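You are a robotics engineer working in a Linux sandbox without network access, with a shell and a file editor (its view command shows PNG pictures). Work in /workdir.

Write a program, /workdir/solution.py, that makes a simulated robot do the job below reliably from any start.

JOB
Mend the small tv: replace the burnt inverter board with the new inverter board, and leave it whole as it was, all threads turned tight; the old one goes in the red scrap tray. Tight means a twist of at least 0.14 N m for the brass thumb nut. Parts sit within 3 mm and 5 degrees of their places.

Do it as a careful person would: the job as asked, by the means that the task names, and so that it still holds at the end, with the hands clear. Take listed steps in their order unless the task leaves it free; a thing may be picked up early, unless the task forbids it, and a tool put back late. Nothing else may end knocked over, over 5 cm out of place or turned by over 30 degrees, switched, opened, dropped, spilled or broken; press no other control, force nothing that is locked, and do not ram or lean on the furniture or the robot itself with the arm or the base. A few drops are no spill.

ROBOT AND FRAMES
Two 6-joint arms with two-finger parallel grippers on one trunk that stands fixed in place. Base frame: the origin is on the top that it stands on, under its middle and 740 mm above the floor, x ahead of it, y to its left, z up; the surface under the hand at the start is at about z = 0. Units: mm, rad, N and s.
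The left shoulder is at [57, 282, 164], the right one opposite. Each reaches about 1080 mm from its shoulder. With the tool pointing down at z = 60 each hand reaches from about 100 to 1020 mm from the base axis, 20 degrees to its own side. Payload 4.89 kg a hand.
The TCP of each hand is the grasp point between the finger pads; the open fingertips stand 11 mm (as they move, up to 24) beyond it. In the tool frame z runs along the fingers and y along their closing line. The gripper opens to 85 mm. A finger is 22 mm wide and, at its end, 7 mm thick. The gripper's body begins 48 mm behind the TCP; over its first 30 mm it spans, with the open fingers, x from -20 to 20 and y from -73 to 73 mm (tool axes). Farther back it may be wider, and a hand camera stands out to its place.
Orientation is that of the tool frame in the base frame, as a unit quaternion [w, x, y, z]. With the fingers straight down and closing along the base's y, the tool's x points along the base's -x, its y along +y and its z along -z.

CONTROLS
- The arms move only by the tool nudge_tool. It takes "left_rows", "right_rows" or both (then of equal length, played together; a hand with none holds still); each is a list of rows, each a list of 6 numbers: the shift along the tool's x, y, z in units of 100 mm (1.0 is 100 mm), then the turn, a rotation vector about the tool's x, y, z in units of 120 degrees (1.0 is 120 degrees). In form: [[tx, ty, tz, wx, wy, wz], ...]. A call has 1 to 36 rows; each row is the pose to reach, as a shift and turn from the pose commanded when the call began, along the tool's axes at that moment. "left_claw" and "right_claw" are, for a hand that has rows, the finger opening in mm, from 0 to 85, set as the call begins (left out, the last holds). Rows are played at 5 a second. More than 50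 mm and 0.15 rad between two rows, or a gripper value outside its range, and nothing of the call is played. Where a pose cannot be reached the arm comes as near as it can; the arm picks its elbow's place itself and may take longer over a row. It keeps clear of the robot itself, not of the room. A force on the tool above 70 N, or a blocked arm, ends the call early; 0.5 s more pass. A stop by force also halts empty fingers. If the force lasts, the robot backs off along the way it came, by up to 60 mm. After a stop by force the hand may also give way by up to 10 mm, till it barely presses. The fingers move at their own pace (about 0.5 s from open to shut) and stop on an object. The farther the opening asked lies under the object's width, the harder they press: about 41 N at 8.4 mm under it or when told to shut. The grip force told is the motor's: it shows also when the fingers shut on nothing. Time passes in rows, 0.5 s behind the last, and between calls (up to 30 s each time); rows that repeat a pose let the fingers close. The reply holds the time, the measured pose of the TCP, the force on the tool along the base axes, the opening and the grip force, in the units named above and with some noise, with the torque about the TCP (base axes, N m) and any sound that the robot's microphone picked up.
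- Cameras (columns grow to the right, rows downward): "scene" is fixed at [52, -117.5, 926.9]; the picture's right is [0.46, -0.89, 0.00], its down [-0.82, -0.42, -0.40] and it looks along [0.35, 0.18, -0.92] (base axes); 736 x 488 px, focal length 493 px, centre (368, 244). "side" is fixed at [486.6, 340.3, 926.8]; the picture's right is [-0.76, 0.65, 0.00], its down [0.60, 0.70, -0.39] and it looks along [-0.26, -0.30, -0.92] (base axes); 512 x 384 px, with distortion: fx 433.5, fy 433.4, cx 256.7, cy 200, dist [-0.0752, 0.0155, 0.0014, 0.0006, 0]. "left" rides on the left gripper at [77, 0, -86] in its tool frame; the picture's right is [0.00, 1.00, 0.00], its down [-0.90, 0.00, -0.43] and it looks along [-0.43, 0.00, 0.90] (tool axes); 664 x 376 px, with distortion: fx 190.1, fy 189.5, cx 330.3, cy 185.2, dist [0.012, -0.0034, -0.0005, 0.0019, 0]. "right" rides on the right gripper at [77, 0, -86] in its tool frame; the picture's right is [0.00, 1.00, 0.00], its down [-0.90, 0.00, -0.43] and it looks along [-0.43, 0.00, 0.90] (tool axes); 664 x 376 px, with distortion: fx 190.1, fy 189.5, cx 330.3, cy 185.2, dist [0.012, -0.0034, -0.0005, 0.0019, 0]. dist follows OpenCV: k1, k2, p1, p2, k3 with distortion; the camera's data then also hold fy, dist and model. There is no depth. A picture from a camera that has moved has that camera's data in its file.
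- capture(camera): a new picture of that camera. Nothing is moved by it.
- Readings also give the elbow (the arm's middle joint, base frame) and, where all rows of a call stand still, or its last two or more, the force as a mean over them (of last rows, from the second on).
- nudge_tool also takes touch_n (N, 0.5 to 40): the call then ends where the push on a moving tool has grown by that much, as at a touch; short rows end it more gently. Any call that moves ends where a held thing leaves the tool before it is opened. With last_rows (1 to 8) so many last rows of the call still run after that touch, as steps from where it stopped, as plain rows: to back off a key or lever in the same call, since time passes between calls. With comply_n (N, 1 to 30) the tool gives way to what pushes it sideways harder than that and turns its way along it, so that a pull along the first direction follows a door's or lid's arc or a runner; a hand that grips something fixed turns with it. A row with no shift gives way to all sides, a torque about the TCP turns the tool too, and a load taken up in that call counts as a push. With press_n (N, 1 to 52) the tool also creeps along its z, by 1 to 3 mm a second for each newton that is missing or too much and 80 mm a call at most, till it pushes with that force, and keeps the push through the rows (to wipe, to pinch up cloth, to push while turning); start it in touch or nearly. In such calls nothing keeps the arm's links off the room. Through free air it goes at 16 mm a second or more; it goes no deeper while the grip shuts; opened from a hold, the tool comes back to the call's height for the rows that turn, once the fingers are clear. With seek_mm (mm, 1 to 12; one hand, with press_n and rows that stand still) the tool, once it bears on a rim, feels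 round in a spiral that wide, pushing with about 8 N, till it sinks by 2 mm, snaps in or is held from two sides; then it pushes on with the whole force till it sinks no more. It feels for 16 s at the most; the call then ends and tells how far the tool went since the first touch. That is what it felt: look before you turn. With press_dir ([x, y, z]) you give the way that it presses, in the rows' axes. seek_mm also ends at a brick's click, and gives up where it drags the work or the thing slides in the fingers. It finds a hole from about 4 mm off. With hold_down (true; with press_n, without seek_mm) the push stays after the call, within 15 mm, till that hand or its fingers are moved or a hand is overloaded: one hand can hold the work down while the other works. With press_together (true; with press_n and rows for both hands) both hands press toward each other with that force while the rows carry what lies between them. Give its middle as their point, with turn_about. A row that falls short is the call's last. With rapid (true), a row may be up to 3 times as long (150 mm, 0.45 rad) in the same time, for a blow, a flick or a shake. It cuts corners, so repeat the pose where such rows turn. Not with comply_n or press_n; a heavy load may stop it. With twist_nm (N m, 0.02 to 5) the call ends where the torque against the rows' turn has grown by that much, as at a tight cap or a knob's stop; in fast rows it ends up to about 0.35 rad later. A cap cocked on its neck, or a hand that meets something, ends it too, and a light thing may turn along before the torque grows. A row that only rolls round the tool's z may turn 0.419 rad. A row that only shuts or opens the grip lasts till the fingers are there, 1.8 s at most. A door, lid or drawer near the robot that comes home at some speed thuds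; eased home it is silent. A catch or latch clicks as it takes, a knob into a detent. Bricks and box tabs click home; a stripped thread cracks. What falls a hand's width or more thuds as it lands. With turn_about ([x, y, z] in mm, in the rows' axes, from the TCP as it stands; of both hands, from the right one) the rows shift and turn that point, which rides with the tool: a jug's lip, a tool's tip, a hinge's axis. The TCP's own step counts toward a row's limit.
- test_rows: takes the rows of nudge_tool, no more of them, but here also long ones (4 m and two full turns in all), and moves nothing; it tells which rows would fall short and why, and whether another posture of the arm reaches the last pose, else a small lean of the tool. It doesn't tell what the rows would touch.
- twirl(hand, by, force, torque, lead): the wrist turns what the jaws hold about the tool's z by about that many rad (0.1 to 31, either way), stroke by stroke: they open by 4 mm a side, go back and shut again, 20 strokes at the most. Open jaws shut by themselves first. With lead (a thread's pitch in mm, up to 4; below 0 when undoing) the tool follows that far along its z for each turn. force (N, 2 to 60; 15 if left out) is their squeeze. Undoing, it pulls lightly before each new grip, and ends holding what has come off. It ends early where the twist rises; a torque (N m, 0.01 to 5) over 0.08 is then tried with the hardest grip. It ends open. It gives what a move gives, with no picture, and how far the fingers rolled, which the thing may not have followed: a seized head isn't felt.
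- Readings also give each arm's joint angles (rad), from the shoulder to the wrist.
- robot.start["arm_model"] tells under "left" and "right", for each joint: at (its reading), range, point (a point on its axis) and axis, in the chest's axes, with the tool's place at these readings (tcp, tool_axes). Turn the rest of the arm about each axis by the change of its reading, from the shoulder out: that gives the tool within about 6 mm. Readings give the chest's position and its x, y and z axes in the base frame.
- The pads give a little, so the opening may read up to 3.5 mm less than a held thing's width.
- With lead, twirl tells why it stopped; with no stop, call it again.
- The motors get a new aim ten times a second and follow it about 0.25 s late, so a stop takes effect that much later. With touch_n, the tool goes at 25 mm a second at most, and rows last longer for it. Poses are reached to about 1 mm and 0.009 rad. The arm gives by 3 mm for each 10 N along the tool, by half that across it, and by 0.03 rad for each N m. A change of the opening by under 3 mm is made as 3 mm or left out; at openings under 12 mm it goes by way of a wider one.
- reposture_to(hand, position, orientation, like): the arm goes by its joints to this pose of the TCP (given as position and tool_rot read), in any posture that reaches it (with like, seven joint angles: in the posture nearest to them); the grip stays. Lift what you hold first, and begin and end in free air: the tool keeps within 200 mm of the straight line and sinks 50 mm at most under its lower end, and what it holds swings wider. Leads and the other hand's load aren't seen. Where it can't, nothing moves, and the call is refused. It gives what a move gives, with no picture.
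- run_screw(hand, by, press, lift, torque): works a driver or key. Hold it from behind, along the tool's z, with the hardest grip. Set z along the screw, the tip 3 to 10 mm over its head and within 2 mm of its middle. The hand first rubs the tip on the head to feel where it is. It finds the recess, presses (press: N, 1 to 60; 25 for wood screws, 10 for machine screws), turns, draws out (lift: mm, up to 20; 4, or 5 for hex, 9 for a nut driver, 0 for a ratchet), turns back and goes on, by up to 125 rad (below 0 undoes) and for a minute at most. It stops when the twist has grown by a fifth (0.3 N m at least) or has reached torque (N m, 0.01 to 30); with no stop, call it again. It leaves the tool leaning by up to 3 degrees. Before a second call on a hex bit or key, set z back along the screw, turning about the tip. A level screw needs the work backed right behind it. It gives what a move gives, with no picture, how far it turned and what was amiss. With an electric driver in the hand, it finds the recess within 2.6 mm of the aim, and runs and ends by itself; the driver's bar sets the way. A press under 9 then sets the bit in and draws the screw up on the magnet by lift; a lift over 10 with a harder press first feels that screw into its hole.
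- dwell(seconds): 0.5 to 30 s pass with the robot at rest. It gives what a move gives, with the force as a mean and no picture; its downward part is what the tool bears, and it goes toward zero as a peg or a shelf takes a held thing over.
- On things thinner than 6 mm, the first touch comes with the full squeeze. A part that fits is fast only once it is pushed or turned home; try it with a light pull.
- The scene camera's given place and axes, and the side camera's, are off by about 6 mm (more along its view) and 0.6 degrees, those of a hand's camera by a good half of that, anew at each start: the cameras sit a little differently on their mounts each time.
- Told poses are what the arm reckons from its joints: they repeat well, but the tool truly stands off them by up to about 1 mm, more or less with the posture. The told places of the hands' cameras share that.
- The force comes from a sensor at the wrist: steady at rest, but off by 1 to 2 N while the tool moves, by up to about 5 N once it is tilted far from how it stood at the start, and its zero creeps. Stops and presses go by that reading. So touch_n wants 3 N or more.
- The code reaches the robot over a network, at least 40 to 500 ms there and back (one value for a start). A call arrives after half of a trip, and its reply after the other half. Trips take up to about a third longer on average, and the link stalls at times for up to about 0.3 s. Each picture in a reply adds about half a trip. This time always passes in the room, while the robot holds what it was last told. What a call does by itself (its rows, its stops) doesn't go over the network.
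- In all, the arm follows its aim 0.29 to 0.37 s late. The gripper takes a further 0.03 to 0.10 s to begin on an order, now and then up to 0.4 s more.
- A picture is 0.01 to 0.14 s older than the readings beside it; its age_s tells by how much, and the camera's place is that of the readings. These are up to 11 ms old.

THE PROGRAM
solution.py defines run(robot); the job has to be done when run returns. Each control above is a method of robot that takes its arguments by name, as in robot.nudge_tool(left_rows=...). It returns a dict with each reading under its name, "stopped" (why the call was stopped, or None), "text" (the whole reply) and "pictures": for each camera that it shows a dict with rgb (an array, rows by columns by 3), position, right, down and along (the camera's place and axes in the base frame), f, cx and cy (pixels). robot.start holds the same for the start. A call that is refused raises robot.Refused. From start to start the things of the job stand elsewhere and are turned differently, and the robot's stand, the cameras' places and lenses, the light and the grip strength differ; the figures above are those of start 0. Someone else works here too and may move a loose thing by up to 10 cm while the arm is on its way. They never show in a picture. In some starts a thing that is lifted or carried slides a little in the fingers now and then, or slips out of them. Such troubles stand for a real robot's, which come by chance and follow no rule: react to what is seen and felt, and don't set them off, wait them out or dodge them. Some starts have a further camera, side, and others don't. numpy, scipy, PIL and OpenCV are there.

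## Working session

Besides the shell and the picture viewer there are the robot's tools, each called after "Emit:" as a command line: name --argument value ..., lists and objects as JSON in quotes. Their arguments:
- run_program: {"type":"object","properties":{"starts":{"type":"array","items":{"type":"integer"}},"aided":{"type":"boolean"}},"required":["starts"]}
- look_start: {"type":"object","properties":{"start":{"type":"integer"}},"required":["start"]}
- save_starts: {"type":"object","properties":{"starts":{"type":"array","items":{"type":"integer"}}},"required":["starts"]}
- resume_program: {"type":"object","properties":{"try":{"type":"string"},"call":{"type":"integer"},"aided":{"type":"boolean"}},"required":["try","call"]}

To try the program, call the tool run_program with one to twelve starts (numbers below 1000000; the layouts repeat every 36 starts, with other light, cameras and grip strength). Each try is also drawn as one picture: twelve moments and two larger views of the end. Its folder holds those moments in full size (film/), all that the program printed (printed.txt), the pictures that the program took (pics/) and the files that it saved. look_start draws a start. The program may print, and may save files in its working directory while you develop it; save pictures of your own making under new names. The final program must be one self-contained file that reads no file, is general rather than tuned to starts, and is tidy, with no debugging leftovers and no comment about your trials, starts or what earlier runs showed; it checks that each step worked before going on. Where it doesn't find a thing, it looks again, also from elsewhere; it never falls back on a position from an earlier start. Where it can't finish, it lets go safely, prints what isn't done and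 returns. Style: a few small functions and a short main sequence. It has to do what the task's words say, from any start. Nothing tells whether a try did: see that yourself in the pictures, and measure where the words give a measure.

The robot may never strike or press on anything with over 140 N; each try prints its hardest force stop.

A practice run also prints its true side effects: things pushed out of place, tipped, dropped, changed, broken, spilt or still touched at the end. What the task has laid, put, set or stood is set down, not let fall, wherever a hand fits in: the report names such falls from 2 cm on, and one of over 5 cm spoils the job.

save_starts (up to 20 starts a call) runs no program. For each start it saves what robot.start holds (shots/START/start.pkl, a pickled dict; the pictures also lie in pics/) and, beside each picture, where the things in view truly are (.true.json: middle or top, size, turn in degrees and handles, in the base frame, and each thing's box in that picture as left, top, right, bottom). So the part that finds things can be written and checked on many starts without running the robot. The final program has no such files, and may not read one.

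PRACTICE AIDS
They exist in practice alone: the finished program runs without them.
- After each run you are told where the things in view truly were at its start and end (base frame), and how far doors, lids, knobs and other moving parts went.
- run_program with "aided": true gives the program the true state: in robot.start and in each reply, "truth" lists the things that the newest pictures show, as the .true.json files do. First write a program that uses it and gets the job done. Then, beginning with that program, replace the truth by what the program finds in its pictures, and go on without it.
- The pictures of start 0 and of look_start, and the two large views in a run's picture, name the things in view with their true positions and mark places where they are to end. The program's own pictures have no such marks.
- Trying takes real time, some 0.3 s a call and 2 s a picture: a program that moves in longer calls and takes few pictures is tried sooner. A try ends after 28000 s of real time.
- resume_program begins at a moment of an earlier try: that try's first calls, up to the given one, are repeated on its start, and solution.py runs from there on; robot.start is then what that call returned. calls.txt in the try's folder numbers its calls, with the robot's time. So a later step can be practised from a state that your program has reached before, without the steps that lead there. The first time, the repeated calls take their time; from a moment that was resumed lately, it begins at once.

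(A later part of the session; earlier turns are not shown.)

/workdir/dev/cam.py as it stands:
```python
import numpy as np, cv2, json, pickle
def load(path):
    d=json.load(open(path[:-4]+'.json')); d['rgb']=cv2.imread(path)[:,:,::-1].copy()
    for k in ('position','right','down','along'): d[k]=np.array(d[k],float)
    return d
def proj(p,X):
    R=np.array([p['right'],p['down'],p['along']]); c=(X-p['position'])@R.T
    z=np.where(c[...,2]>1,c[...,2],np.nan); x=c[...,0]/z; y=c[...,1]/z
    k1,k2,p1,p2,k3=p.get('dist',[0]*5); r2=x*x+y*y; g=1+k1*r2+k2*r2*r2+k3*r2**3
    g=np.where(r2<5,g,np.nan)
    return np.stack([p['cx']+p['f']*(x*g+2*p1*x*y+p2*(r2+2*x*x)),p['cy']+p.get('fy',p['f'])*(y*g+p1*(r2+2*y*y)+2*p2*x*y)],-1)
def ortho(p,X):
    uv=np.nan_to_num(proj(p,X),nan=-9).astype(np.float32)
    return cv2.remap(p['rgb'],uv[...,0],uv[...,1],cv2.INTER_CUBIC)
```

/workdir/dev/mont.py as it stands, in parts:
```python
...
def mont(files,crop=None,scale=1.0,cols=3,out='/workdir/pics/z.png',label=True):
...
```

Emit:
run_program --starts '[1,4,11,25,35,9]' --aided true

```text
start 1: the program ran to its end; ended at 49 s after 36 calls; force stops 0; side effects: none; picture: runs/009_start1/film.png
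truly, at the start (base frame, mm): small television middle [250.0, -216.0, 32.0], turned -87.0 degrees; new inverter board middle [225.0, 151.0, 7.0], turned 98.0 degrees; insulating frame middle [200.0, -219.0, 46.0], turned -87.0 degrees; steel cover middle [200.0, -219.0, 59.0], turned -87.0 degrees; brass thumb nut middle [197.0, -167.0, 61.0], turned -87.0 degrees; brass thumb nut middle [203.0, -271.0, 61.0], turned -87.0 degrees; burnt inverter board middle [200.0, -219.0, 44.0], turned -87.0 degrees; red scrap tray top [400.0, 263.0, 4.0], turned -80.0 degrees; leaflet middle [576.0, -150.0, 133.0], turned -76.0 degrees; red scrap tray middle [400.0, 263.0, 13.0], turned -80.0 degrees
truly, at the end (base frame, mm): small television middle [250.0, -216.0, 32.0], turned -87.0 degrees; new inverter board middle [225.0, 151.0, 7.0], turned 98.0 degrees; insulating frame middle [200.0, -219.0, 46.0], turned -87.0 degrees; steel cover middle [200.0, -219.0, 59.0], turned -87.0 degrees; brass thumb nut middle [197.0, -167.0, 61.0], turned -87.0 degrees; brass thumb nut middle [203.0, -271.0, 61.0], turned -87.0 degrees; red scrap tray top [400.0, 263.0, 4.0], turned -80.0 degrees; red scrap tray middle [400.0, 263.0, 13.0], turned -80.0 degrees
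R [0.51, -0.021, 0.0, 0.576, 0.555, 1.571, -0.012]
{'name': 'steel cover', 'centre': [200.0, -219.0, 59.0], 'size': [124.0, 50.0, 11.0], 'yaw': -87.0, 'tilt': 0, 'foot_top_z': [54.0, 65.0]}
(197.0, -167.0, 82) left hand would fall short: row 13 (row 13: joint 6 at its end (1 is at the shoulder); short by 1.0 mm and 0.349 rad; another posture of the arm reaches the last pose)
(203.0, -271.0, 82) left hand would fall short: row 13 (row 13: joint 6 at its end (1 is at the shoulder); short by 1.0 mm and 0.349 rad; another posture of the arm reaches the last pose)
[[-0.1, 0.3, 0.3], [-0.1, 0.4, 0.2], [-0.1, 0.4, -0.1], [-0.1, 0.3, -0.2], [-0.1, 0.6, 0.0], [-0.1, 0.6, 0.2], [0.0, 0.7, 0.0], [-0.1, 0.8, 0.5], [0.0, 0.7, 0.0], [-0.2, 0.8, 0.6], [-0.2, 0.7, 0.0], [-0.1, 0.8, 0.0], [-0.1, 0.6, 0.0], [-0.2, 0.7, 0.3]]
[225. 151.] 0 132 every row is in reach
[225. 151.] 180 -48 every row is in reach
real 46 {'nudge_tool': (23, 33.2), 'capture': (9, 11.9), 'test_rows': (4, 1.2)}

start 4: the program ran to its end; ended at 49 s after 36 calls; force stops 0; side effects: none; picture: runs/009_start4/film.png
truly, at the start (base frame, mm): small television middle [192.0, -2.0, 32.0], turned -95.0 degrees; new inverter board middle [-46.0, 160.0, 7.0], turned 73.0 degrees; insulating frame middle [142.0, 3.0, 46.0], turned -95.0 degrees; steel cover middle [142.0, 3.0, 59.0], turned -95.0 degrees; brass thumb nut middle [147.0, 55.0, 61.0], turned -95.0 degrees; brass thumb nut middle [138.0, -49.0, 61.0], turned -95.0 degrees; burnt inverter board middle [142.0, 3.0, 44.0], turned -95.0 degrees; red scrap tray top [277.0, 360.0, 4.0], turned -98.0 degrees; leaflet middle [469.0, 131.0, 133.0], turned -88.0 degrees; red scrap tray middle [277.0, 360.0, 13.0], turned -98.0 degrees
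truly, at the end (base frame, mm): small television middle [192.0, -2.0, 32.0], turned -95.0 degrees; new inverter board middle [-46.0, 160.0, 7.0], turned 73.0 degrees; insulating frame middle [142.0, 3.0, 46.0], turned -95.0 degrees; steel cover middle [142.0, 3.0, 59.0], turned -95.0 degrees; brass thumb nut middle [147.0, 55.0, 61.0], turned -95.0 degrees; brass thumb nut middle [138.0, -49.0, 61.0], turned -95.0 degrees; burnt inverter board middle [142.0, 3.0, 44.0], turned -95.0 degrees; red scrap tray top [277.0, 360.0, 4.0], turned -98.0 degrees; leaflet middle [469.0, 131.0, 133.0], turned -88.0 degrees; red scrap tray middle [277.0, 360.0, 13.0], turned -98.0 degrees
R [0.506, -0.021, 0.0, 0.578, 0.557, 1.567, -0.016]
{'name': 'steel cover', 'centre': [142.0, 3.0, 59.0], 'size': [124.0, 50.0, 11.0], 'yaw': -95.0, 'tilt': 0, 'foot_top_z': [54.0, 65.0]}
(147.0, 55.0, 82) left hand would fall short: row 13 (row 13: joint 6 at its end (1 is at the shoulder); short by 1.0 mm and 0.349 rad; another posture of the arm reaches the last pose)
(138.0, -49.0, 82) left hand would fall short: row 13 (row 13: joint 6 at its end (1 is at the shoulder); short by 1.0 mm and 0.349 rad; another posture of the arm reaches the last pose)
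[[-0.4, -0.2, 0.2], [-0.3, -0.1, 0.0], [-0.2, -0.2, -0.2], [0.2, -0.5, -0.3], [-0.6, -0.2, 0.1], [-0.4, -0.1, -0.2], [-0.4, -0.4, 0.0], [-0.5, -0.4, -0.3], [-0.6, -0.1, 0.3], [-0.3, -0.2, -0.5], [-0.5, -0.1, 0.2], [-0.6, -0.1, -0.4], [-0.5, 0.0, -0.1], [-0.8, -0.1, -0.6]]
[-46. 160.] 0 158 every row is in reach
[-46. 160.] 180 -22 every row is in reach
real 44 {'nudge_tool': (23, 33.6), 'capture': (9, 8.9), 'test_rows': (4, 1.2)}

start 11: the program ran to its end; ended at 52 s after 36 calls; force stops 0; side effects: none; picture: runs/009_start11/film.png
truly, at the start (base frame, mm): small television middle [254.0, -195.0, 32.0], turned -21.0 degrees; new inverter board middle [127.0, 170.0, 7.0], turned 34.0 degrees; insulating frame middle [236.0, -241.0, 46.0], turned -21.0 degrees; steel cover middle [236.0, -241.0, 59.0], turned -21.0 degrees; brass thumb nut middle [187.0, -223.0, 61.0], turned -21.0 degrees; brass thumb nut middle [284.0, -260.0, 61.0], turned -21.0 degrees; burnt inverter board middle [236.0, -241.0, 44.0], turned -21.0 degrees; red scrap tray top [366.0, 186.0, 4.0], turned -36.0 degrees; leaflet middle [619.0, -83.0, 133.0], turned -90.0 degrees; red scrap tray middle [366.0, 186.0, 13.0], turned -36.0 degrees
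truly, at the end (base frame, mm): small television middle [254.0, -195.0, 32.0], turned -21.0 degrees; new inverter board middle [127.0, 170.0, 7.0], turned 34.0 degrees; insulating frame middle [236.0, -241.0, 46.0], turned -21.0 degrees; steel cover middle [236.0, -241.0, 59.0], turned -21.0 degrees; brass thumb nut middle [187.0, -223.0, 61.0], turned -21.0 degrees; brass thumb nut middle [284.0, -260.0, 61.0], turned -21.0 degrees; red scrap tray top [366.0, 186.0, 4.0], turned -36.0 degrees; red scrap tray middle [366.0, 186.0, 13.0], turned -36.0 degrees
R [0.511, -0.021, 0.0, 0.578, 0.557, 1.573, -0.012]
{'name': 'steel cover', 'centre': [236.0, -241.0, 59.0], 'size': [124.0, 50.0, 11.0], 'yaw': -21.0, 'tilt': 0, 'foot_top_z': [54.0, 65.0]}
(187.0, -223.0, 82) left hand would fall short: row 2, 3, 4 (row 2: joint 6 at its end (1 is at the shoulder); short by 5.0 mm and 0.314 rad; another posture of the arm reaches the last pose)
(284.0, -260.0, 82) left hand would fall short: row 2, 3 (row 2: joint 6 at its end (1 is at the shoulder); short by 3.0 mm and 0.349 rad; another posture of the arm reaches the last pose)
[[-0.6, 0.4, 0.3], [-0.4, 0.2, -0.1], [-0.5, 0.3, -0.1], [-0.6, 0.3, 0.3], [-0.5, -0.1, -0.3], [-0.7, 0.1, 0.2], [-0.7, 0.0, -0.1], [-0.6, 0.0, 0.3], [-0.5, 0.1, -0.3], [-0.5, -0.2, 0.5], [-0.6, 0.0, 0.0], [-0.6, -0.1, 0.6], [-0.7, 0.0, 0.0], [-0.6, -0.1, 0.0]]
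[127. 170.] 0 79 every row is in reach
[127. 170.] 180 -101 every row is in reach
real 47 {'nudge_tool': (23, 34.0), 'capture': (9, 11.1), 'test_rows': (4, 1.7)}

start 25: the program ran to its end; ended at 54 s after 36 calls; force stops 0; side effects: none; picture: runs/009_start25/film.png
truly, at the start (base frame, mm): small television middle [245.0, -128.0, 32.0], turned -90.0 degrees; new inverter board middle [170.0, 206.0, 7.0], turned -167.0 degrees; insulating frame middle [195.0, -128.0, 46.0], turned -90.0 degrees; steel cover middle [195.0, -128.0, 59.0], turned -90.0 degrees; brass thumb nut middle [195.0, -76.0, 61.0], turned -90.0 degrees; brass thumb nut middle [195.0, -180.0, 61.0], turned -90.0 degrees; red scrap tray top [392.0, 251.0, 4.0], turned -92.0 degrees; leaflet middle [578.0, -54.0, 133.0], turned -90.0 degrees; red scrap tray middle [392.0, 251.0, 13.0], turned -92.0 degrees
truly, at the end (base frame, mm): small television middle [245.0, -128.0, 32.0], turned -90.0 degrees; new inverter board middle [170.0, 206.0, 7.0], turned -167.0 degrees; insulating frame middle [195.0, -128.0, 46.0], turned -90.0 degrees; steel cover middle [195.0, -128.0, 59.0], turned -90.0 degrees; brass thumb nut middle [195.0, -76.0, 61.0], turned -90.0 degrees; brass thumb nut middle [195.0, -180.0, 61.0], turned -90.0 degrees; burnt inverter board middle [195.0, -128.0, 44.0], turned -90.0 degrees; red scrap tray top [392.0, 251.0, 4.0], turned -92.0 degrees; red scrap tray middle [392.0, 251.0, 13.0], turned -92.0 degrees; leaflet middle [578.0, -54.0, 133.0], turned -90.0 degrees
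R [0.508, -0.023, 0.0, 0.581, 0.559, 1.569, -0.014]
{'name': 'steel cover', 'centre': [195.0, -128.0, 59.0], 'size': [124.0, 50.0, 11.0], 'yaw': -90.0, 'tilt': 0, 'foot_top_z': [54.0, 65.0]}
(195.0, -76.0, 82) left hand would fall short: row 13 (row 13: joint 6 at its end (1 is at the shoulder); short by 1.0 mm and 0.349 rad; another posture of the arm reaches the last pose)
(195.0, -180.0, 82) left hand would fall short: row 13 (row 13: joint 6 at its end (1 is at the shoulder); short by 1.0 mm and 0.349 rad; another posture of the arm reaches the last pose)
[[-0.2, -0.1, 0.4], [0.2, -0.1, 0.3], [0.1, 0.0, 0.0], [0.2, 0.0, 0.8], [-0.2, -0.4, -0.1], [-0.2, -0.4, 0.5], [0.0, -0.4, -0.2], [0.0, -0.3, 0.4], [-0.2, -0.5, -0.1], [-0.3, -0.4, 0.4], [0.0, -0.6, -0.1], [-0.2, -0.7, 0.6], [-0.3, -0.4, 0.0], [0.0, -0.6, 0.3]]
[170. 206.] 0 -137 left hand would fall short: row 4 (row 4: the arm would meet the robot's body; short by 10.0 mm and 0.0 rad; no clear posture reaches the last pose from here; it does with the tool turned by [0.262, 0.052, 0.0] rad about the base axes)
[170. 206.] 180 43 left hand would fall short: row 4 (row 4: the arm would meet the robot's body; short by 10.0 mm and 0.0 rad; no clear posture reaches the last pose from here; it does with the tool turned by [-0.052, 0.262, 0.0] rad about the base axes)
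real 47 {'nudge_tool': (23, 36.0), 'capture': (9, 8.9), 'test_rows': (4, 1.5)}

start 35: the program ran to its end; ended at 48 s after 36 calls; force stops 0; side effects: none; picture: runs/009_start35/film.png
truly, at the start (base frame, mm): small television middle [271.0, -176.0, 32.0], turned -95.0 degrees; new inverter board middle [184.0, 102.0, 7.0], turned -168.0 degrees; insulating frame middle [222.0, -171.0, 46.0], turned -95.0 degrees; steel cover middle [222.0, -171.0, 59.0], turned -95.0 degrees; brass thumb nut middle [227.0, -119.0, 61.0], turned -95.0 degrees; brass thumb nut middle [217.0, -223.0, 61.0], turned -95.0 degrees; red scrap tray top [390.0, 229.0, 4.0], turned -118.0 degrees; leaflet middle [598.0, -143.0, 133.0], turned -82.0 degrees; red scrap tray middle [390.0, 229.0, 13.0], turned -118.0 degrees
truly, at the end (base frame, mm): small television middle [271.0, -176.0, 32.0], turned -95.0 degrees; new inverter board middle [184.0, 102.0, 7.0], turned -168.0 degrees; insulating frame middle [222.0, -171.0, 46.0], turned -95.0 degrees; steel cover middle [222.0, -171.0, 59.0], turned -95.0 degrees; brass thumb nut middle [227.0, -119.0, 61.0], turned -95.0 degrees; brass thumb nut middle [217.0, -223.0, 61.0], turned -95.0 degrees; red scrap tray top [390.0, 229.0, 4.0], turned -118.0 degrees; red scrap tray middle [390.0, 229.0, 13.0], turned -118.0 degrees
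R [0.511, -0.019, 0.0, 0.574, 0.555, 1.574, -0.014]
{'name': 'steel cover', 'centre': [222.0, -171.0, 59.0], 'size': [124.0, 50.0, 11.0], 'yaw': -95.0, 'tilt': 0, 'foot_top_z': [54.0, 65.0]}
(227.0, -119.0, 82) left hand would fall short: row 13 (row 13: joint 6 at its end (1 is at the shoulder); short by 1.0 mm and 0.349 rad; another posture of the arm reaches the last pose)
(217.0, -223.0, 82) left hand would fall short: row 13 (row 13: joint 6 at its end (1 is at the shoulder); short by 1.0 mm and 0.349 rad; another posture of the arm reaches the last pose)
[[0.2, -0.4, -0.1], [0.0, -0.3, 0.0], [-0.1, -0.3, -0.3], [-0.1, -0.4, 0.1], [-0.1, -0.9, 0.1], [0.1, -0.8, 0.3], [0.0, -1.0, 0.2], [0.0, -1.0, 0.7], [-0.1, -0.9, 0.1], [0.0, -0.9, -0.3], [-0.2, -0.8, 0.2], [-0.2, -0.7, -0.2], [-0.1, -0.8, 0.4], [-0.1, -0.9, -0.1]]
[184. 102.] 0 -122 every row is in reach
[184. 102.] 180 58 every row is in reach
real 44 {'nudge_tool': (23, 33.2), 'capture': (9, 9.9), 'test_rows': (4, 1.2)}

start 9: the program ran to its end; ended at 50 s after 36 calls; force stops 0; side effects: none; picture: runs/009_start9/film.png
truly, at the start (base frame, mm): small television middle [214.0, -123.0, 32.0], turned -76.0 degrees; new inverter board middle [44.0, 247.0, 7.0], turned -112.0 degrees; insulating frame middle [165.0, -135.0, 46.0], turned -76.0 degrees; steel cover middle [165.0, -135.0, 59.0], turned -76.0 degrees; brass thumb nut middle [153.0, -85.0, 61.0], turned -76.0 degrees; brass thumb nut middle [177.0, -186.0, 61.0], turned -76.0 degrees; burnt inverter board middle [165.0, -135.0, 44.0], turned -76.0 degrees; red scrap tray top [280.0, 243.0, 4.0], turned -90.0 degrees; leaflet middle [478.0, -14.0, 133.0], turned -93.0 degrees
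truly, at the end (base frame, mm): small television middle [214.0, -123.0, 32.0], turned -76.0 degrees; new inverter board middle [44.0, 247.0, 7.0], turned -112.0 degrees; insulating frame middle [165.0, -135.0, 46.0], turned -76.0 degrees; steel cover middle [165.0, -135.0, 59.0], turned -76.0 degrees; brass thumb nut middle [153.0, -85.0, 61.0], turned -76.0 degrees; brass thumb nut middle [177.0, -186.0, 61.0], turned -76.0 degrees; red scrap tray top [280.0, 243.0, 4.0], turned -90.0 degrees; red scrap tray middle [280.0, 243.0, 13.0], turned -90.0 degrees; leaflet middle [478.0, -14.0, 133.0], turned -93.0 degrees
R [0.515, -0.026, 0.0, 0.585, 0.564, 1.578, -0.007]
{'name': 'steel cover', 'centre': [165.0, -135.0, 59.0], 'size': [124.0, 50.0, 11.0], 'yaw': -76.0, 'tilt': 0, 'foot_top_z': [54.0, 65.0]}
(153.0, -85.0, 82) every row is in reach
(177.0, -186.0, 82) every row is in reach
[[0.1, -0.2, 0.1], [0.0, 0.0, 0.2], [-0.2, -0.2, 0.0], [-0.2, -0.2, 0.2], [0.0, -0.4, 0.6], [-0.1, -0.5, 0.0], [-0.1, -0.6, 0.3], [0.0, -0.5, 0.2], [0.1, -0.5, 0.6], [0.2, -0.5, 0.3], [-0.1, -0.4, 0.6], [0.3, -0.4, 0.3], [-0.2, -0.5, 0.3], [-0.1, -0.5, 0.2]]
[ 44. 247.] 0 -65 left hand would fall short: row 3, 4 (row 3: the arm would meet the robot's body; short by 60.0 mm and 0.0 rad; no clear posture reaches the last pose from here; it does with the tool turned by [0.244, 0.105, 0.0] rad about the base axes)
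[ 44. 247.] 180 115 left hand would fall short: row 3, 4 (row 3: the arm would meet the robot's body; short by 60.0 mm and 0.0 rad; no clear posture reaches the last pose from here; it does with the tool turned by [0.244, 0.105, 0.0] rad about the base axes)
real 45 {'nudge_tool': (23, 34.3), 'capture': (9, 9.2), 'test_rows': (4, 1.2)}
```

```bash
cd /workdir; for d in $(ls -d runs/* | tail -6); do echo $d; cut -c1-330 $d/printed.txt | grep -v "^{'name"; done
```

```text
runs/009_start1
R [0.51, -0.021, 0.0, 0.576, 0.555, 1.571, -0.012]
(197.0, -167.0, 82) left hand would fall short: row 13 (row 13: joint 6 at its end (1 is at the shoulder); short by 1.0 mm and 0.349 rad; another posture of the arm reaches the last pose)
(203.0, -271.0, 82) left hand would fall short: row 13 (row 13: joint 6 at its end (1 is at the shoulder); short by 1.0 mm and 0.349 rad; another posture of the arm reaches the last pose)
[[-0.1, 0.3, 0.3], [-0.1, 0.4, 0.2], [-0.1, 0.4, -0.1], [-0.1, 0.3, -0.2], [-0.1, 0.6, 0.0], [-0.1, 0.6, 0.2], [0.0, 0.7, 0.0], [-0.1, 0.8, 0.5], [0.0, 0.7, 0.0], [-0.2, 0.8, 0.6], [-0.2, 0.7, 0.0], [-0.1, 0.8, 0.0], [-0.1, 0.6, 0.0], [-0.2, 0.7, 0.3]]
[225. 151.] 0 132 every row is in reach
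[225. 151.] 180 -48 every row is in reach
real 46 {'nudge_tool': (23, 33.2), 'capture': (9, 11.9), 'test_rows': (4, 1.2)}
runs/009_start11
R [0.511, -0.021, 0.0, 0.578, 0.557, 1.573, -0.012]
(187.0, -223.0, 82) left hand would fall short: row 2, 3, 4 (row 2: joint 6 at its end (1 is at the shoulder); short by 5.0 mm and 0.314 rad; another posture of the arm reaches the last pose)
(284.0, -260.0, 82) left hand would fall short: row 2, 3 (row 2: joint 6 at its end (1 is at the shoulder); short by 3.0 mm and 0.349 rad; another posture of the arm reaches the last pose)
[[-0.6, 0.4, 0.3], [-0.4, 0.2, -0.1], [-0.5, 0.3, -0.1], [-0.6, 0.3, 0.3], [-0.5, -0.1, -0.3], [-0.7, 0.1, 0.2], [-0.7, 0.0, -0.1], [-0.6, 0.0, 0.3], [-0.5, 0.1, -0.3], [-0.5, -0.2, 0.5], [-0.6, 0.0, 0.0], [-0.6, -0.1, 0.6], [-0.7, 0.0, 0.0], [-0.6, -0.1, 0.0]]
[127. 170.] 0 79 every row is in reach
[127. 170.] 180 -101 every row is in reach
real 47 {'nudge_tool': (23, 34.0), 'capture': (9, 11.1), 'test_rows': (4, 1.7)}
runs/009_start25
R [0.508, -0.023, 0.0, 0.581, 0.559, 1.569, -0.014]
(195.0, -76.0, 82) left hand would fall short: row 13 (row 13: joint 6 at its end (1 is at the shoulder); short by 1.0 mm and 0.349 rad; another posture of the arm reaches the last pose)
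(195.0, -180.0, 82) left hand would fall short: row 13 (row 13: joint 6 at its end (1 is at the shoulder); short by 1.0 mm and 0.349 rad; another posture of the arm reaches the last pose)
[[-0.2, -0.1, 0.4], [0.2, -0.1, 0.3], [0.1, 0.0, 0.0], [0.2, 0.0, 0.8], [-0.2, -0.4, -0.1], [-0.2, -0.4, 0.5], [0.0, -0.4, -0.2], [0.0, -0.3, 0.4], [-0.2, -0.5, -0.1], [-0.3, -0.4, 0.4], [0.0, -0.6, -0.1], [-0.2, -0.7, 0.6], [-0.3, -0.4, 0.0], [0.0, -0.6, 0.3]]
[170. 206.] 0 -137 left hand would fall short: row 4 (row 4: the arm would meet the robot's body; short by 10.0 mm and 0.0 rad; no clear posture reaches the last pose from here; it does with the tool turned by [0.262, 0.052, 0.0] rad about the base axes)
[170. 206.] 180 43 left hand would fall short: row 4 (row 4: the arm would meet the robot's body; short by 10.0 mm and 0.0 rad; no clear posture reaches the last pose from here; it does with the tool turned by [-0.052, 0.262, 0.0] rad about the base axes)
real 47 {'nudge_tool': (23, 36.0), 'capture': (9, 8.9), 'test_rows': (4, 1.5)}
runs/009_start35
R [0.511, -0.019, 0.0, 0.574, 0.555, 1.574, -0.014]
(227.0, -119.0, 82) left hand would fall short: row 13 (row 13: joint 6 at its end (1 is at the shoulder); short by 1.0 mm and 0.349 rad; another posture of the arm reaches the last pose)
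(217.0, -223.0, 82) left hand would fall short: row 13 (row 13: joint 6 at its end (1 is at the shoulder); short by 1.0 mm and 0.349 rad; another posture of the arm reaches the last pose)
[[0.2, -0.4, -0.1], [0.0, -0.3, 0.0], [-0.1, -0.3, -0.3], [-0.1, -0.4, 0.1], [-0.1, -0.9, 0.1], [0.1, -0.8, 0.3], [0.0, -1.0, 0.2], [0.0, -1.0, 0.7], [-0.1, -0.9, 0.1], [0.0, -0.9, -0.3], [-0.2, -0.8, 0.2], [-0.2, -0.7, -0.2], [-0.1, -0.8, 0.4], [-0.1, -0.9, -0.1]]
[184. 102.] 0 -122 every row is in reach
[184. 102.] 180 58 every row is in reach
real 44 {'nudge_tool': (23, 33.2), 'capture': (9, 9.9), 'test_rows': (4, 1.2)}
runs/009_start4
R [0.506, -0.021, 0.0, 0.578, 0.557, 1.567, -0.016]
(147.0, 55.0, 82) left hand would fall short: row 13 (row 13: joint 6 at its end (1 is at the shoulder); short by 1.0 mm and 0.349 rad; another posture of the arm reaches the last pose)
(138.0, -49.0, 82) left hand would fall short: row 13 (row 13: joint 6 at its end (1 is at the shoulder); short by 1.0 mm and 0.349 rad; another posture of the arm reaches the last pose)
[[-0.4, -0.2, 0.2], [-0.3, -0.1, 0.0], [-0.2, -0.2, -0.2], [0.2, -0.5, -0.3], [-0.6, -0.2, 0.1], [-0.4, -0.1, -0.2], [-0.4, -0.4, 0.0], [-0.5, -0.4, -0.3], [-0.6, -0.1, 0.3], [-0.3, -0.2, -0.5], [-0.5, -0.1, 0.2], [-0.6, -0.1, -0.4], [-0.5, 0.0, -0.1], [-0.8, -0.1, -0.6]]
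[-46. 160.] 0 158 every row is in reach
[-46. 160.] 180 -22 every row is in reach
real 44 {'nudge_tool': (23, 33.6), 'capture': (9, 8.9), 'test_rows': (4, 1.2)}
runs/009_start9
R [0.515, -0.026, 0.0, 0.585, 0.564, 1.578, -0.007]
(153.0, -85.0, 82) every row is in reach
(177.0, -186.0, 82) every row is in reach
[[0.1, -0.2, 0.1], [0.0, 0.0, 0.2], [-0.2, -0.2, 0.0], [-0.2, -0.2, 0.2], [0.0, -0.4, 0.6], [-0.1, -0.5, 0.0], [-0.1, -0.6, 0.3], [0.0, -0.5, 0.2], [0.1, -0.5, 0.6], [0.2, -0.5, 0.3], [-0.1, -0.4, 0.6], [0.3, -0.4, 0.3], [-0.2, -0.5, 0.3], [-0.1, -0.5, 0.2]]
[ 44. 247.] 0 -65 left hand would fall short: row 3, 4 (row 3: the arm would meet the robot's body; short by 60.0 mm and 0.0 rad; no clear posture reaches the last pose from here; it does with the tool turned by [0.244, 0.105, 0.0] rad about the base axes)
[ 44. 247.] 180 115 left hand would fall short: row 3, 4 (row 3: the arm would meet the robot's body; short by 60.0 mm and 0.0 rad; no clear posture reaches the last pose from here; it does with the tool turned by [0.244, 0.105, 0.0] rad about the base axes)
real 45 {'nudge_tool': (23, 34.3), 'capture': (9, 9.2), 'test_rows': (4, 1.2)}
```

```bash
cd /workdir; ls runs/009_start25/pics | grep left.png | tr '\n' ' '; python3 - <<'E'
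import sys; sys.path.insert(0,'dev')
from cam import *; from mont import *
def grid(c,yaw,z,hx,hy,res):
    xs=np.arange(-hx,hx,res); ys=np.arange(hy,-hy,-res); a=np.radians(yaw)
    x,y=np.meshgrid(xs,ys)
    return np.stack([c[0]+x*np.cos(a)-y*np.sin(a),c[1]+x*np.sin(a)+y*np.cos(a),x*0+z],-1)
f=sorted(glob.glob('runs/009_start25/pics/*left.png'))
ims=[]
for k in (3,5):
  pass
for fn in (f[4],f[5],f[6],f[7]):
    p=load(fn); im=ortho(p,grid((195,-128),-90,32,190,160,0.4))[:,:,::-1].copy()[:600]
    for x in range(-180,181,20):
        cv2.line(im,(int((x+190)/0.4),0),(int((x+190)/0.4),8),(0,255,255)); cv2.putText(im,str(x),(int((x+190)/0.4)-12,22),0,0.4,(0,255,255))
    for y in range(-60,161,20):
        cv2.line(im,(0,int((160-y)/0.4)),(8,int((160-y)/0.4)),(0,255,255)); cv2.putText(im,str(y),(10,int((160-y)/0.4)+4),0,0.4,(0,255,255))
    ims.append(im)
mont(ims,cols=2)
E
```

```text
000_left.png 005_left.png 009_left.png 011_left.png 014_left.png 017_left.png 019_left.png 022_left.png 024_left.png 044_left.png 
```

View /workdir/pics/z.png

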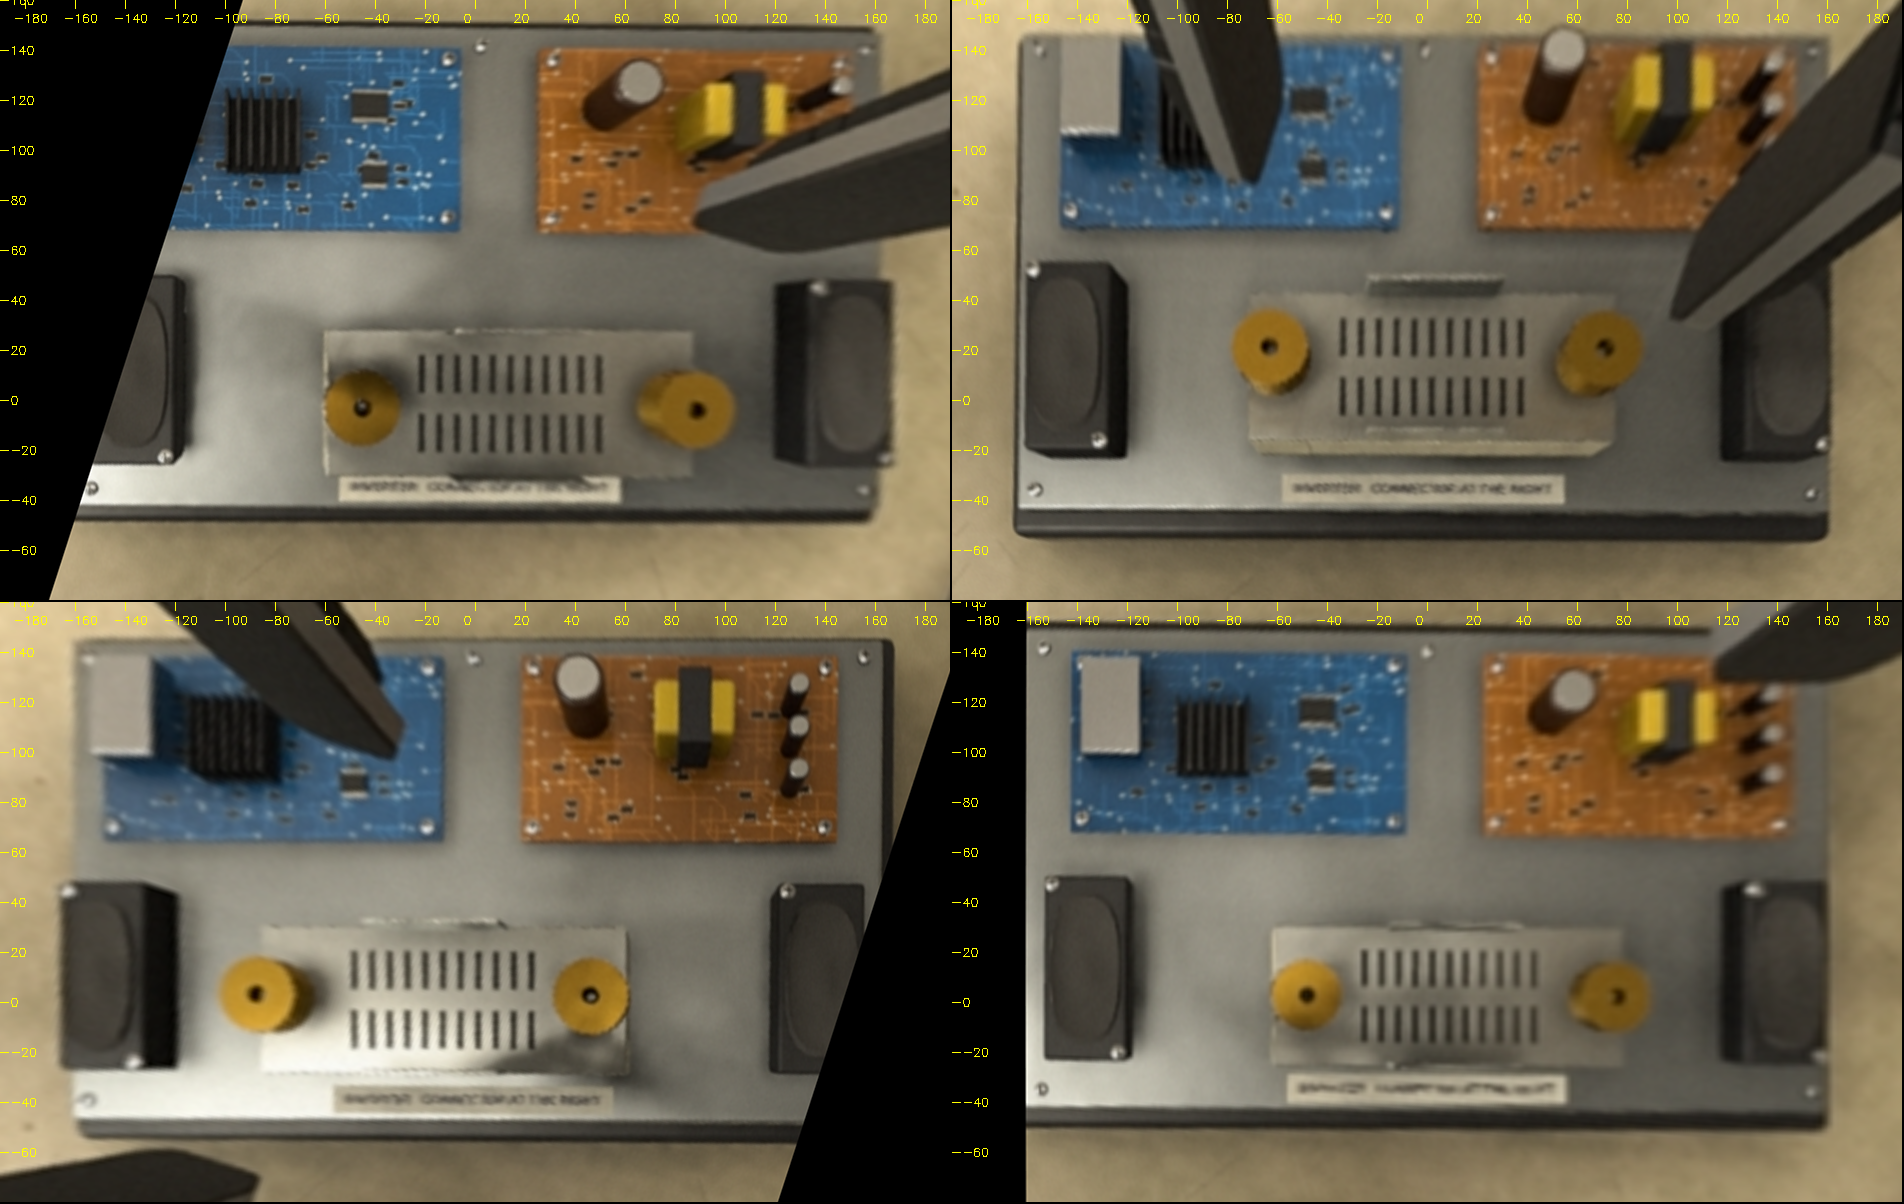

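```bash
cd /workdir; cat > dev/vis.py <<'E'
import numpy as np, cv2
from scipy.optimize import least_squares
from scipy.spatial.transform import Rotation

# Colour contrasts (weights of red, green, blue) by which an outline's inside stands out.
LIGHT, DARK, ANY = (.33, .33, .33), (-.33, -.33, -.33), (0, 0, 0)
BLUE, WARM, GREEN, RED = (-.7, 0, .7), (.7, 0, -.7), (-1, 1, 0), (.7, -.7, 0)


def line(a, b, z, contrast, gap=3.0):
    """Edge points from a to b, inside on the left: rows of point, outward normal, contrast."""
    a, b = np.array(a, float), np.array(b, float)
    length = np.hypot(*(b - a))
    n = max(1, round(length / gap) - 1)
    out = np.array([b[1] - a[1], a[0] - b[0], 0]) / length
    return np.array([[*(a + (b - a) * (k + 1) / (n + 1)), z, *out, *contrast] for k in range(n)])


def box(x0, x1, y0, y1, z, contrast, gap=3.0):
    corners = [(x0, y0), (x1, y0), (x1, y1), (x0, y1), (x0, y0)]
    return np.vstack([line(a, b, z, contrast, gap) for a, b in zip(corners, corners[1:])])


def ring(x, radius, z, contrast, n=16, y=0):
    turns = np.arange(n) * 2 * np.pi / n
    return np.array([[x + radius * np.cos(t), y + radius * np.sin(t), z, np.cos(t), np.sin(t), 0, *contrast]
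                     for t in turns])


def turn(yaw, pitch=0.0, roll=0.0):
    return Rotation.from_euler('ZYX', [yaw, pitch, roll], degrees=True).as_matrix()


def placed(points, pose):
    """Points of a thing in the base frame; a pose is x, y, z, yaw, pitch, roll."""
    return points @ turn(*pose[3:]).T + pose[:3]


class View:
    def __init__(self, picture, mount=np.zeros(6), opening=None):
        self.picture, self.mount, self.opening = picture, mount, opening
        self.rgb = cv2.GaussianBlur(picture['rgb'].astype(np.float32), (0, 0), 0.7)

    def frame(self, mount=None):
        p, mount = self.picture, self.mount if mount is None else mount
        axes = np.array([p['right'], p['down'], p['along']]).T
        return p['position'] + axes @ mount[:3], axes @ Rotation.from_rotvec(mount[3:], degrees=True).as_matrix()

    def project(self, points, mount=None):
        p = self.picture
        eye, axes = self.frame(mount)
        c = (points - eye) @ axes
        x, y = np.moveaxis(np.clip(c[..., :2] / np.maximum(c[..., 2:], 1), -2.2, 2.2), -1, 0)
        k1, k2, p1, p2, k3 = p.get('dist', np.zeros(5))
        r2 = x * x + y * y
        gain = 1 + r2 * (k1 + r2 * (k2 + r2 * k3))
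        u = x * gain + 2 * p1 * x * y + p2 * (r2 + 2 * x * x)
        v = y * gain + 2 * p2 * x * y + p1 * (r2 + 2 * y * y)
        return np.stack([p['cx'] + p['f'] * u, p['cy'] + p.get('fy', p['f']) * v], -1)

    def shows(self, px):
        """Which pixels lie in the picture and are not taken up by the hand's own fingers."""
        u, v = px[..., 0], px[..., 1]
        rows, cols = self.rgb.shape[:2]
        inside = (u > 3) & (u < cols - 4) & (v > 3) & (v < rows - 4)
        if self.opening is None:
            return inside
        side = np.abs(u - self.picture['cx'])
        return inside & ((v < 195) | (side < 0.8 * self.opening) & (v < 320) | (v < 195 + 0.4 * (side - 40 - self.opening)))

    def sample(self, px):
        px = px.astype(np.float32)
        return cv2.remap(self.rgb, px[..., 0], px[..., 1], cv2.INTER_CUBIC, borderMode=cv2.BORDER_REPLICATE)

    def edges(self, shape, pose, reach):
        """Per model point: the edge found within reach pixels, its normal, strength, offset, and if it is in view."""
        px = self.project(placed(shape[:, :3], pose))
        along = self.project(placed(shape[:, :3] + 0.5 * np.cross([0, 0, 1], shape[:, 3:6]), pose)) - px
        along /= np.linalg.norm(along, axis=1, keepdims=True) + 1e-9
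        normal = np.stack([-along[:, 1], along[:, 0]], 1)
        steps = np.arange(-reach - 1, reach + 1.1, 0.5)
        strip = px[:, None] + steps[:, None] * normal[:, None]
        profile = sum(self.sample(strip + k * along[:, None]) for k in (-0.8, 0, 0.8)) / 3
        drop = profile[:, :-2] - profile[:, 2:]
        contrast = shape[:, None, 6:]
        rise = np.where(contrast.any(2), (drop * contrast).sum(2), np.sqrt((drop ** 2).mean(2)))
        left, mid, right = rise[:, :-2], rise[:, 1:-1], rise[:, 2:]
        merit = np.where((mid >= left) & (mid > right) & (mid > 0), mid, 0) ** 0.5
        best = (merit * np.exp(-(steps[2:-2] / reach) ** 2)).argmax(1)
        pick = np.arange(len(px)), best
        bend = np.minimum(left[pick] - 2 * mid[pick] + right[pick], -1e-6)
        offset = steps[2:-2][best] + np.clip(0.25 * (left[pick] - right[pick]) / bend, -.5, .5)
        return px + offset[:, None] * normal, normal, merit[pick] ** 2, offset, self.shows(px)
E
cat > dev/ba.py <<'E'
import sys; sys.path.insert(0,'/workdir/dev')
from vis import *; from cam import load; from mont import *
np.set_printoptions(suppress=True,precision=2,linewidth=160)
def draw(v,shape,pose,scale=3,crop=None):
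    im=cv2.resize(v.picture['rgb'][:,:,::-1].copy(),None,fx=scale,fy=scale,interpolation=cv2.INTER_CUBIC)
    px=v.project(placed(shape[:,:3],pose)); _,_,st,off,ok=v.edges(shape,pose,2)
    for p,o,s,f in zip(px,ok,st,off):
        cv2.circle(im,tuple(np.round(((p+.5)*scale-.5)*4).astype(int).tolist()),4,((0,255,0) if s>2 and abs(f)<.7 else (0,0,255)) if o else (255,0,255),-1,cv2.LINE_AA,2)
    if crop: im=im[int(crop[1]*scale):int(crop[3]*scale),int(crop[0]*scale):int(crop[2]*scale)]
    return im
def rebuild(prim,ref):
    """same sample points as for ref, moved to the dimensions of prim"""
    kind,v,c=prim; r=ref[1]
    if kind=='box':
        s=box(*r,c,3.0); s[:,0]=v[0]+(s[:,0]-r[0])*(v[1]-v[0])/(r[1]-r[0]); s[:,1]=v[2]+(s[:,1]-r[2])*(v[3]-v[2])/(r[3]-r[2]); s[:,2]=v[4]; return s
    if kind=='ring': return ring(v[0],v[2],v[3],c,int(max(10,r[2]*2.5)),v[1])
    if kind=='slots':
        return np.vstack([rebuild(('box',[v[0]+k*v[1]-v[2],v[0]+k*v[1]+v[2],y0,y1,v[5]],c),('box',[-1,1,0,13,0])) for k in range(-5,6) for y0,y1 in ((v[3],v[4]),(-v[4],-v[3]))])
def adjust(prims,sets,fixed=(),free_cam=True,reaches=(6,4,3,2,2),free_pose=(0,1,3)):
    """sets: list of dict(views,pose,mount)"""
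    ref=[(k,list(v),c) for k,v,c in prims]; sizes=np.cumsum([0]+[len(p[1]) for p in prims]); m0=np.concatenate([p[1] for p in prims]).astype(float); m=m0.copy()
    sig=np.full(len(m),5.0)
    for i,j in fixed: sig[sizes[i]+j]=0.003
    def shape(m): return np.vstack([rebuild((p[0],m[sizes[i]:sizes[i+1]],p[2]),ref[i]) for i,p in enumerate(prims)])
    base=shape(m); Jm=np.stack([(shape(m+np.eye(len(m))[i]*0.01)[:,:3]-base[:,:3])/0.01 for i in range(len(m))],-1)
    for it,reach in enumerate(reaches):
      sh=shape(m); obs=[]
      for S in sets:
        for v in S['views']: v.mount=S['mount']
        obs.append([v.edges(sh,S['pose'],reach) for v in S['views']])
      for inner in range(4):
        sh=shape(m); n=len(m)+12*len(sets); H=np.zeros((n,n)); g=np.zeros(n); allr=[]
        for si,(S,ob) in enumerate(zip(sets,obs)):
            x=np.r_[S['pose'],S['mount']]; idx=np.r_[np.arange(len(m)),len(m)+12*si+np.arange(12)]
            for v,(tp,nrm,st,off,ok) in zip(S['views'],ob):
                f=lambda x,P=sh[:,:3]: ((v.project(placed(P,x[:6]),x[6:])-tp)*nrm).sum(1)
                r=f(x); J=np.stack([(f(x+np.eye(12)[i]*.01)-r)/.01 for i in range(12)],1)
                dP=np.stack([(f(x,sh[:,:3]+np.eye(3)[i]*.01)-r)/.01 for i in range(3)],1)
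                J=np.hstack([np.einsum('nk,nkm->nm',dP,Jm),J]); w=ok*np.clip(st/8,0,1)/(1+(r/(0.2*reach))**2)**(1 if it<2 else 2)
                H[np.ix_(idx,idx)]+=J.T@(J*w[:,None]); g[idx]+=J.T@(w*r); allr.append(np.where(ok&(st>2),r,np.nan))
            ps=np.array([100 if i in free_pose else 1e-4 for i in range(6)]+([4,4,4,.4,.4,.4] if free_cam else [1e-4]*6)); ii=idx[-12:]
            H[ii,ii]+=1/ps**2
            if free_cam: g[ii[6:]]+=S['mount']/ps[6:]**2
        i=np.arange(len(m)); s=sig if it>=1 else sig*0+0.05; H[i,i]+=1/s**2; g[i]+=(m-m0)/s**2
        d=-np.linalg.solve(H,g); m=m+d[:len(m)]
        for si,S in enumerate(sets):
            S['pose']=S['pose']+d[len(m)+12*si:][:6]; S['mount']=S['mount']+d[len(m)+12*si+6:][:6]
    allr=np.array(allr); k=0
    for i,p in enumerate(prims):
        n=len(rebuild(p,ref[i])); r=allr[:,k:k+n]; k+=n
        print(p[0],m[sizes[i]:sizes[i+1]],'mad %.2f in %.2f'%(np.nanmedian(abs(r)),np.mean(abs(r[~np.isnan(r)])<.6)))
    return shape(m)
E
cat > dev/ba1.py <<'E'
from ba import *
import pickle
T={1:(200,-219,-87),4:(142,3,-95),11:(236,-241,-21),25:(195,-128,-90),35:(222,-171,-95),9:(165,-135,-76)}
sets=[]
for s,t in T.items():
    f=sorted(glob.glob(f'/workdir/runs/009_start{s}/pics/*left.png'))[3:9]
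    sets.append(dict(views=[View(load(x),opening=85) for x in f],pose=np.array([t[0],t[1],0,t[2],0,0.]),mount=np.zeros(6)))
prims=[('ring',[52,0,11,67.8],WARM),('ring',[-52,0,11,67.8],WARM),('ring',[52,0,2.5,67.8],DARK),('ring',[-52,0,2.5,67.8],DARK),
('box',[-150,-10,68,142,27],BLUE),('box',[22,150,68,142,27],WARM),('box',[-58,58,-43,-31,26],WARM),
('box',[-168,168,-48,148,26],LIGHT),('box',[-155,-122,-22,48,38],DARK),('box',[122,155,-22,48,38],DARK)]
adjust(prims[:2]+prims[4:6],sets,fixed=[(0,0),(0,1),(1,0),(1,1),(0,3),(1,3)],reaches=(10,8,6,4,3,2))
for S in sets: print(S['pose'],S['mount'])
pickle.dump([(S['pose'],S['mount']) for S in sets],open('/workdir/dev/p1.pkl','wb'))
sh=adjust(prims+[('slots',[0,6,1,3,16,54.8],DARK)],sets,fixed=[(0,0),(0,1),(1,0),(1,1),(0,3),(1,3)],reaches=(2,6,5,4,3,2,2,2),free_cam=False,free_pose=())
S=sets[3]
mont([draw(v,sh,S['pose'],2,(100,0,560,300)) for v in S['views'][2:]],cols=2)
E
cd dev; time python3 ba1.py
```

```text
ring [52.   -0.   11.63 67.8 ] mad 0.19 in 0.90
ring [-52.     0.    11.58  67.8 ] mad 0.18 in 0.88
box [-139.68  -10.04   62.75  132.53   35.81] mad 0.18 in 0.94
box [ 19.85 139.67  62.83 132.88  35.55] mad 0.16 in 0.93
[ 200.79 -218.28   -0.    -86.72    0.      0.  ] [ 2.55  1.11 -6.04 -0.05  0.04 -0.01]
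[143.2    2.45  -0.   -95.49  -0.     0.  ] [-0.38  3.   -2.11 -0.15  0.06  0.05]
[ 235.08 -240.74   -0.    -20.97    0.     -0.  ] [-2.27 -0.01 -2.22 -0.08 -0.07  0.01]
[ 195.01 -128.58    0.    -90.34   -0.      0.  ] [-3.07 -2.63  5.28 -0.37  0.18  0.13]
[ 221.57 -170.34   -0.    -95.42    0.      0.  ] [  2.76  -0.51 -10.29   0.07   0.2    0.03]
[ 165.72 -134.93   -0.    -75.91   -0.      0.  ] [ 3.19 -0.21 -2.04 -0.08 -0.08 -0.09]
ring [52.   -0.   11.62 67.8 ] mad 0.19 in 0.91
ring [-52.     0.    11.58  67.8 ] mad 0.19 in 0.88
ring [51.82 -0.07  2.5  68.46] mad 0.20 in 0.88
ring [-51.97   0.01   2.61  68.1 ] mad 0.19 in 0.87
box [-139.69  -10.05   62.75  132.53   35.8 ] mad 0.17 in 0.95
box [ 19.85 139.67  62.83 132.88  35.55] mad 0.16 in 0.93
box [-55.01  54.86 -41.69 -30.43  31.05] mad 0.25 in 0.86
box [-159.23  159.38  -44.28  144.35   29.2 ] mad 0.33 in 0.77
box [-151.24 -119.7   -24.8    44.81   41.95] mad 0.54 in 0.52
box [119.28 148.09 -24.86  44.63  42.27] mad 0.25 in 0.71
slots [-0.06  5.99  1.2   3.52 16.41 55.4 ] mad 0.10 in 1.00
real	0m8.682s
user	0m12.209s
sys	0m0.278s
```

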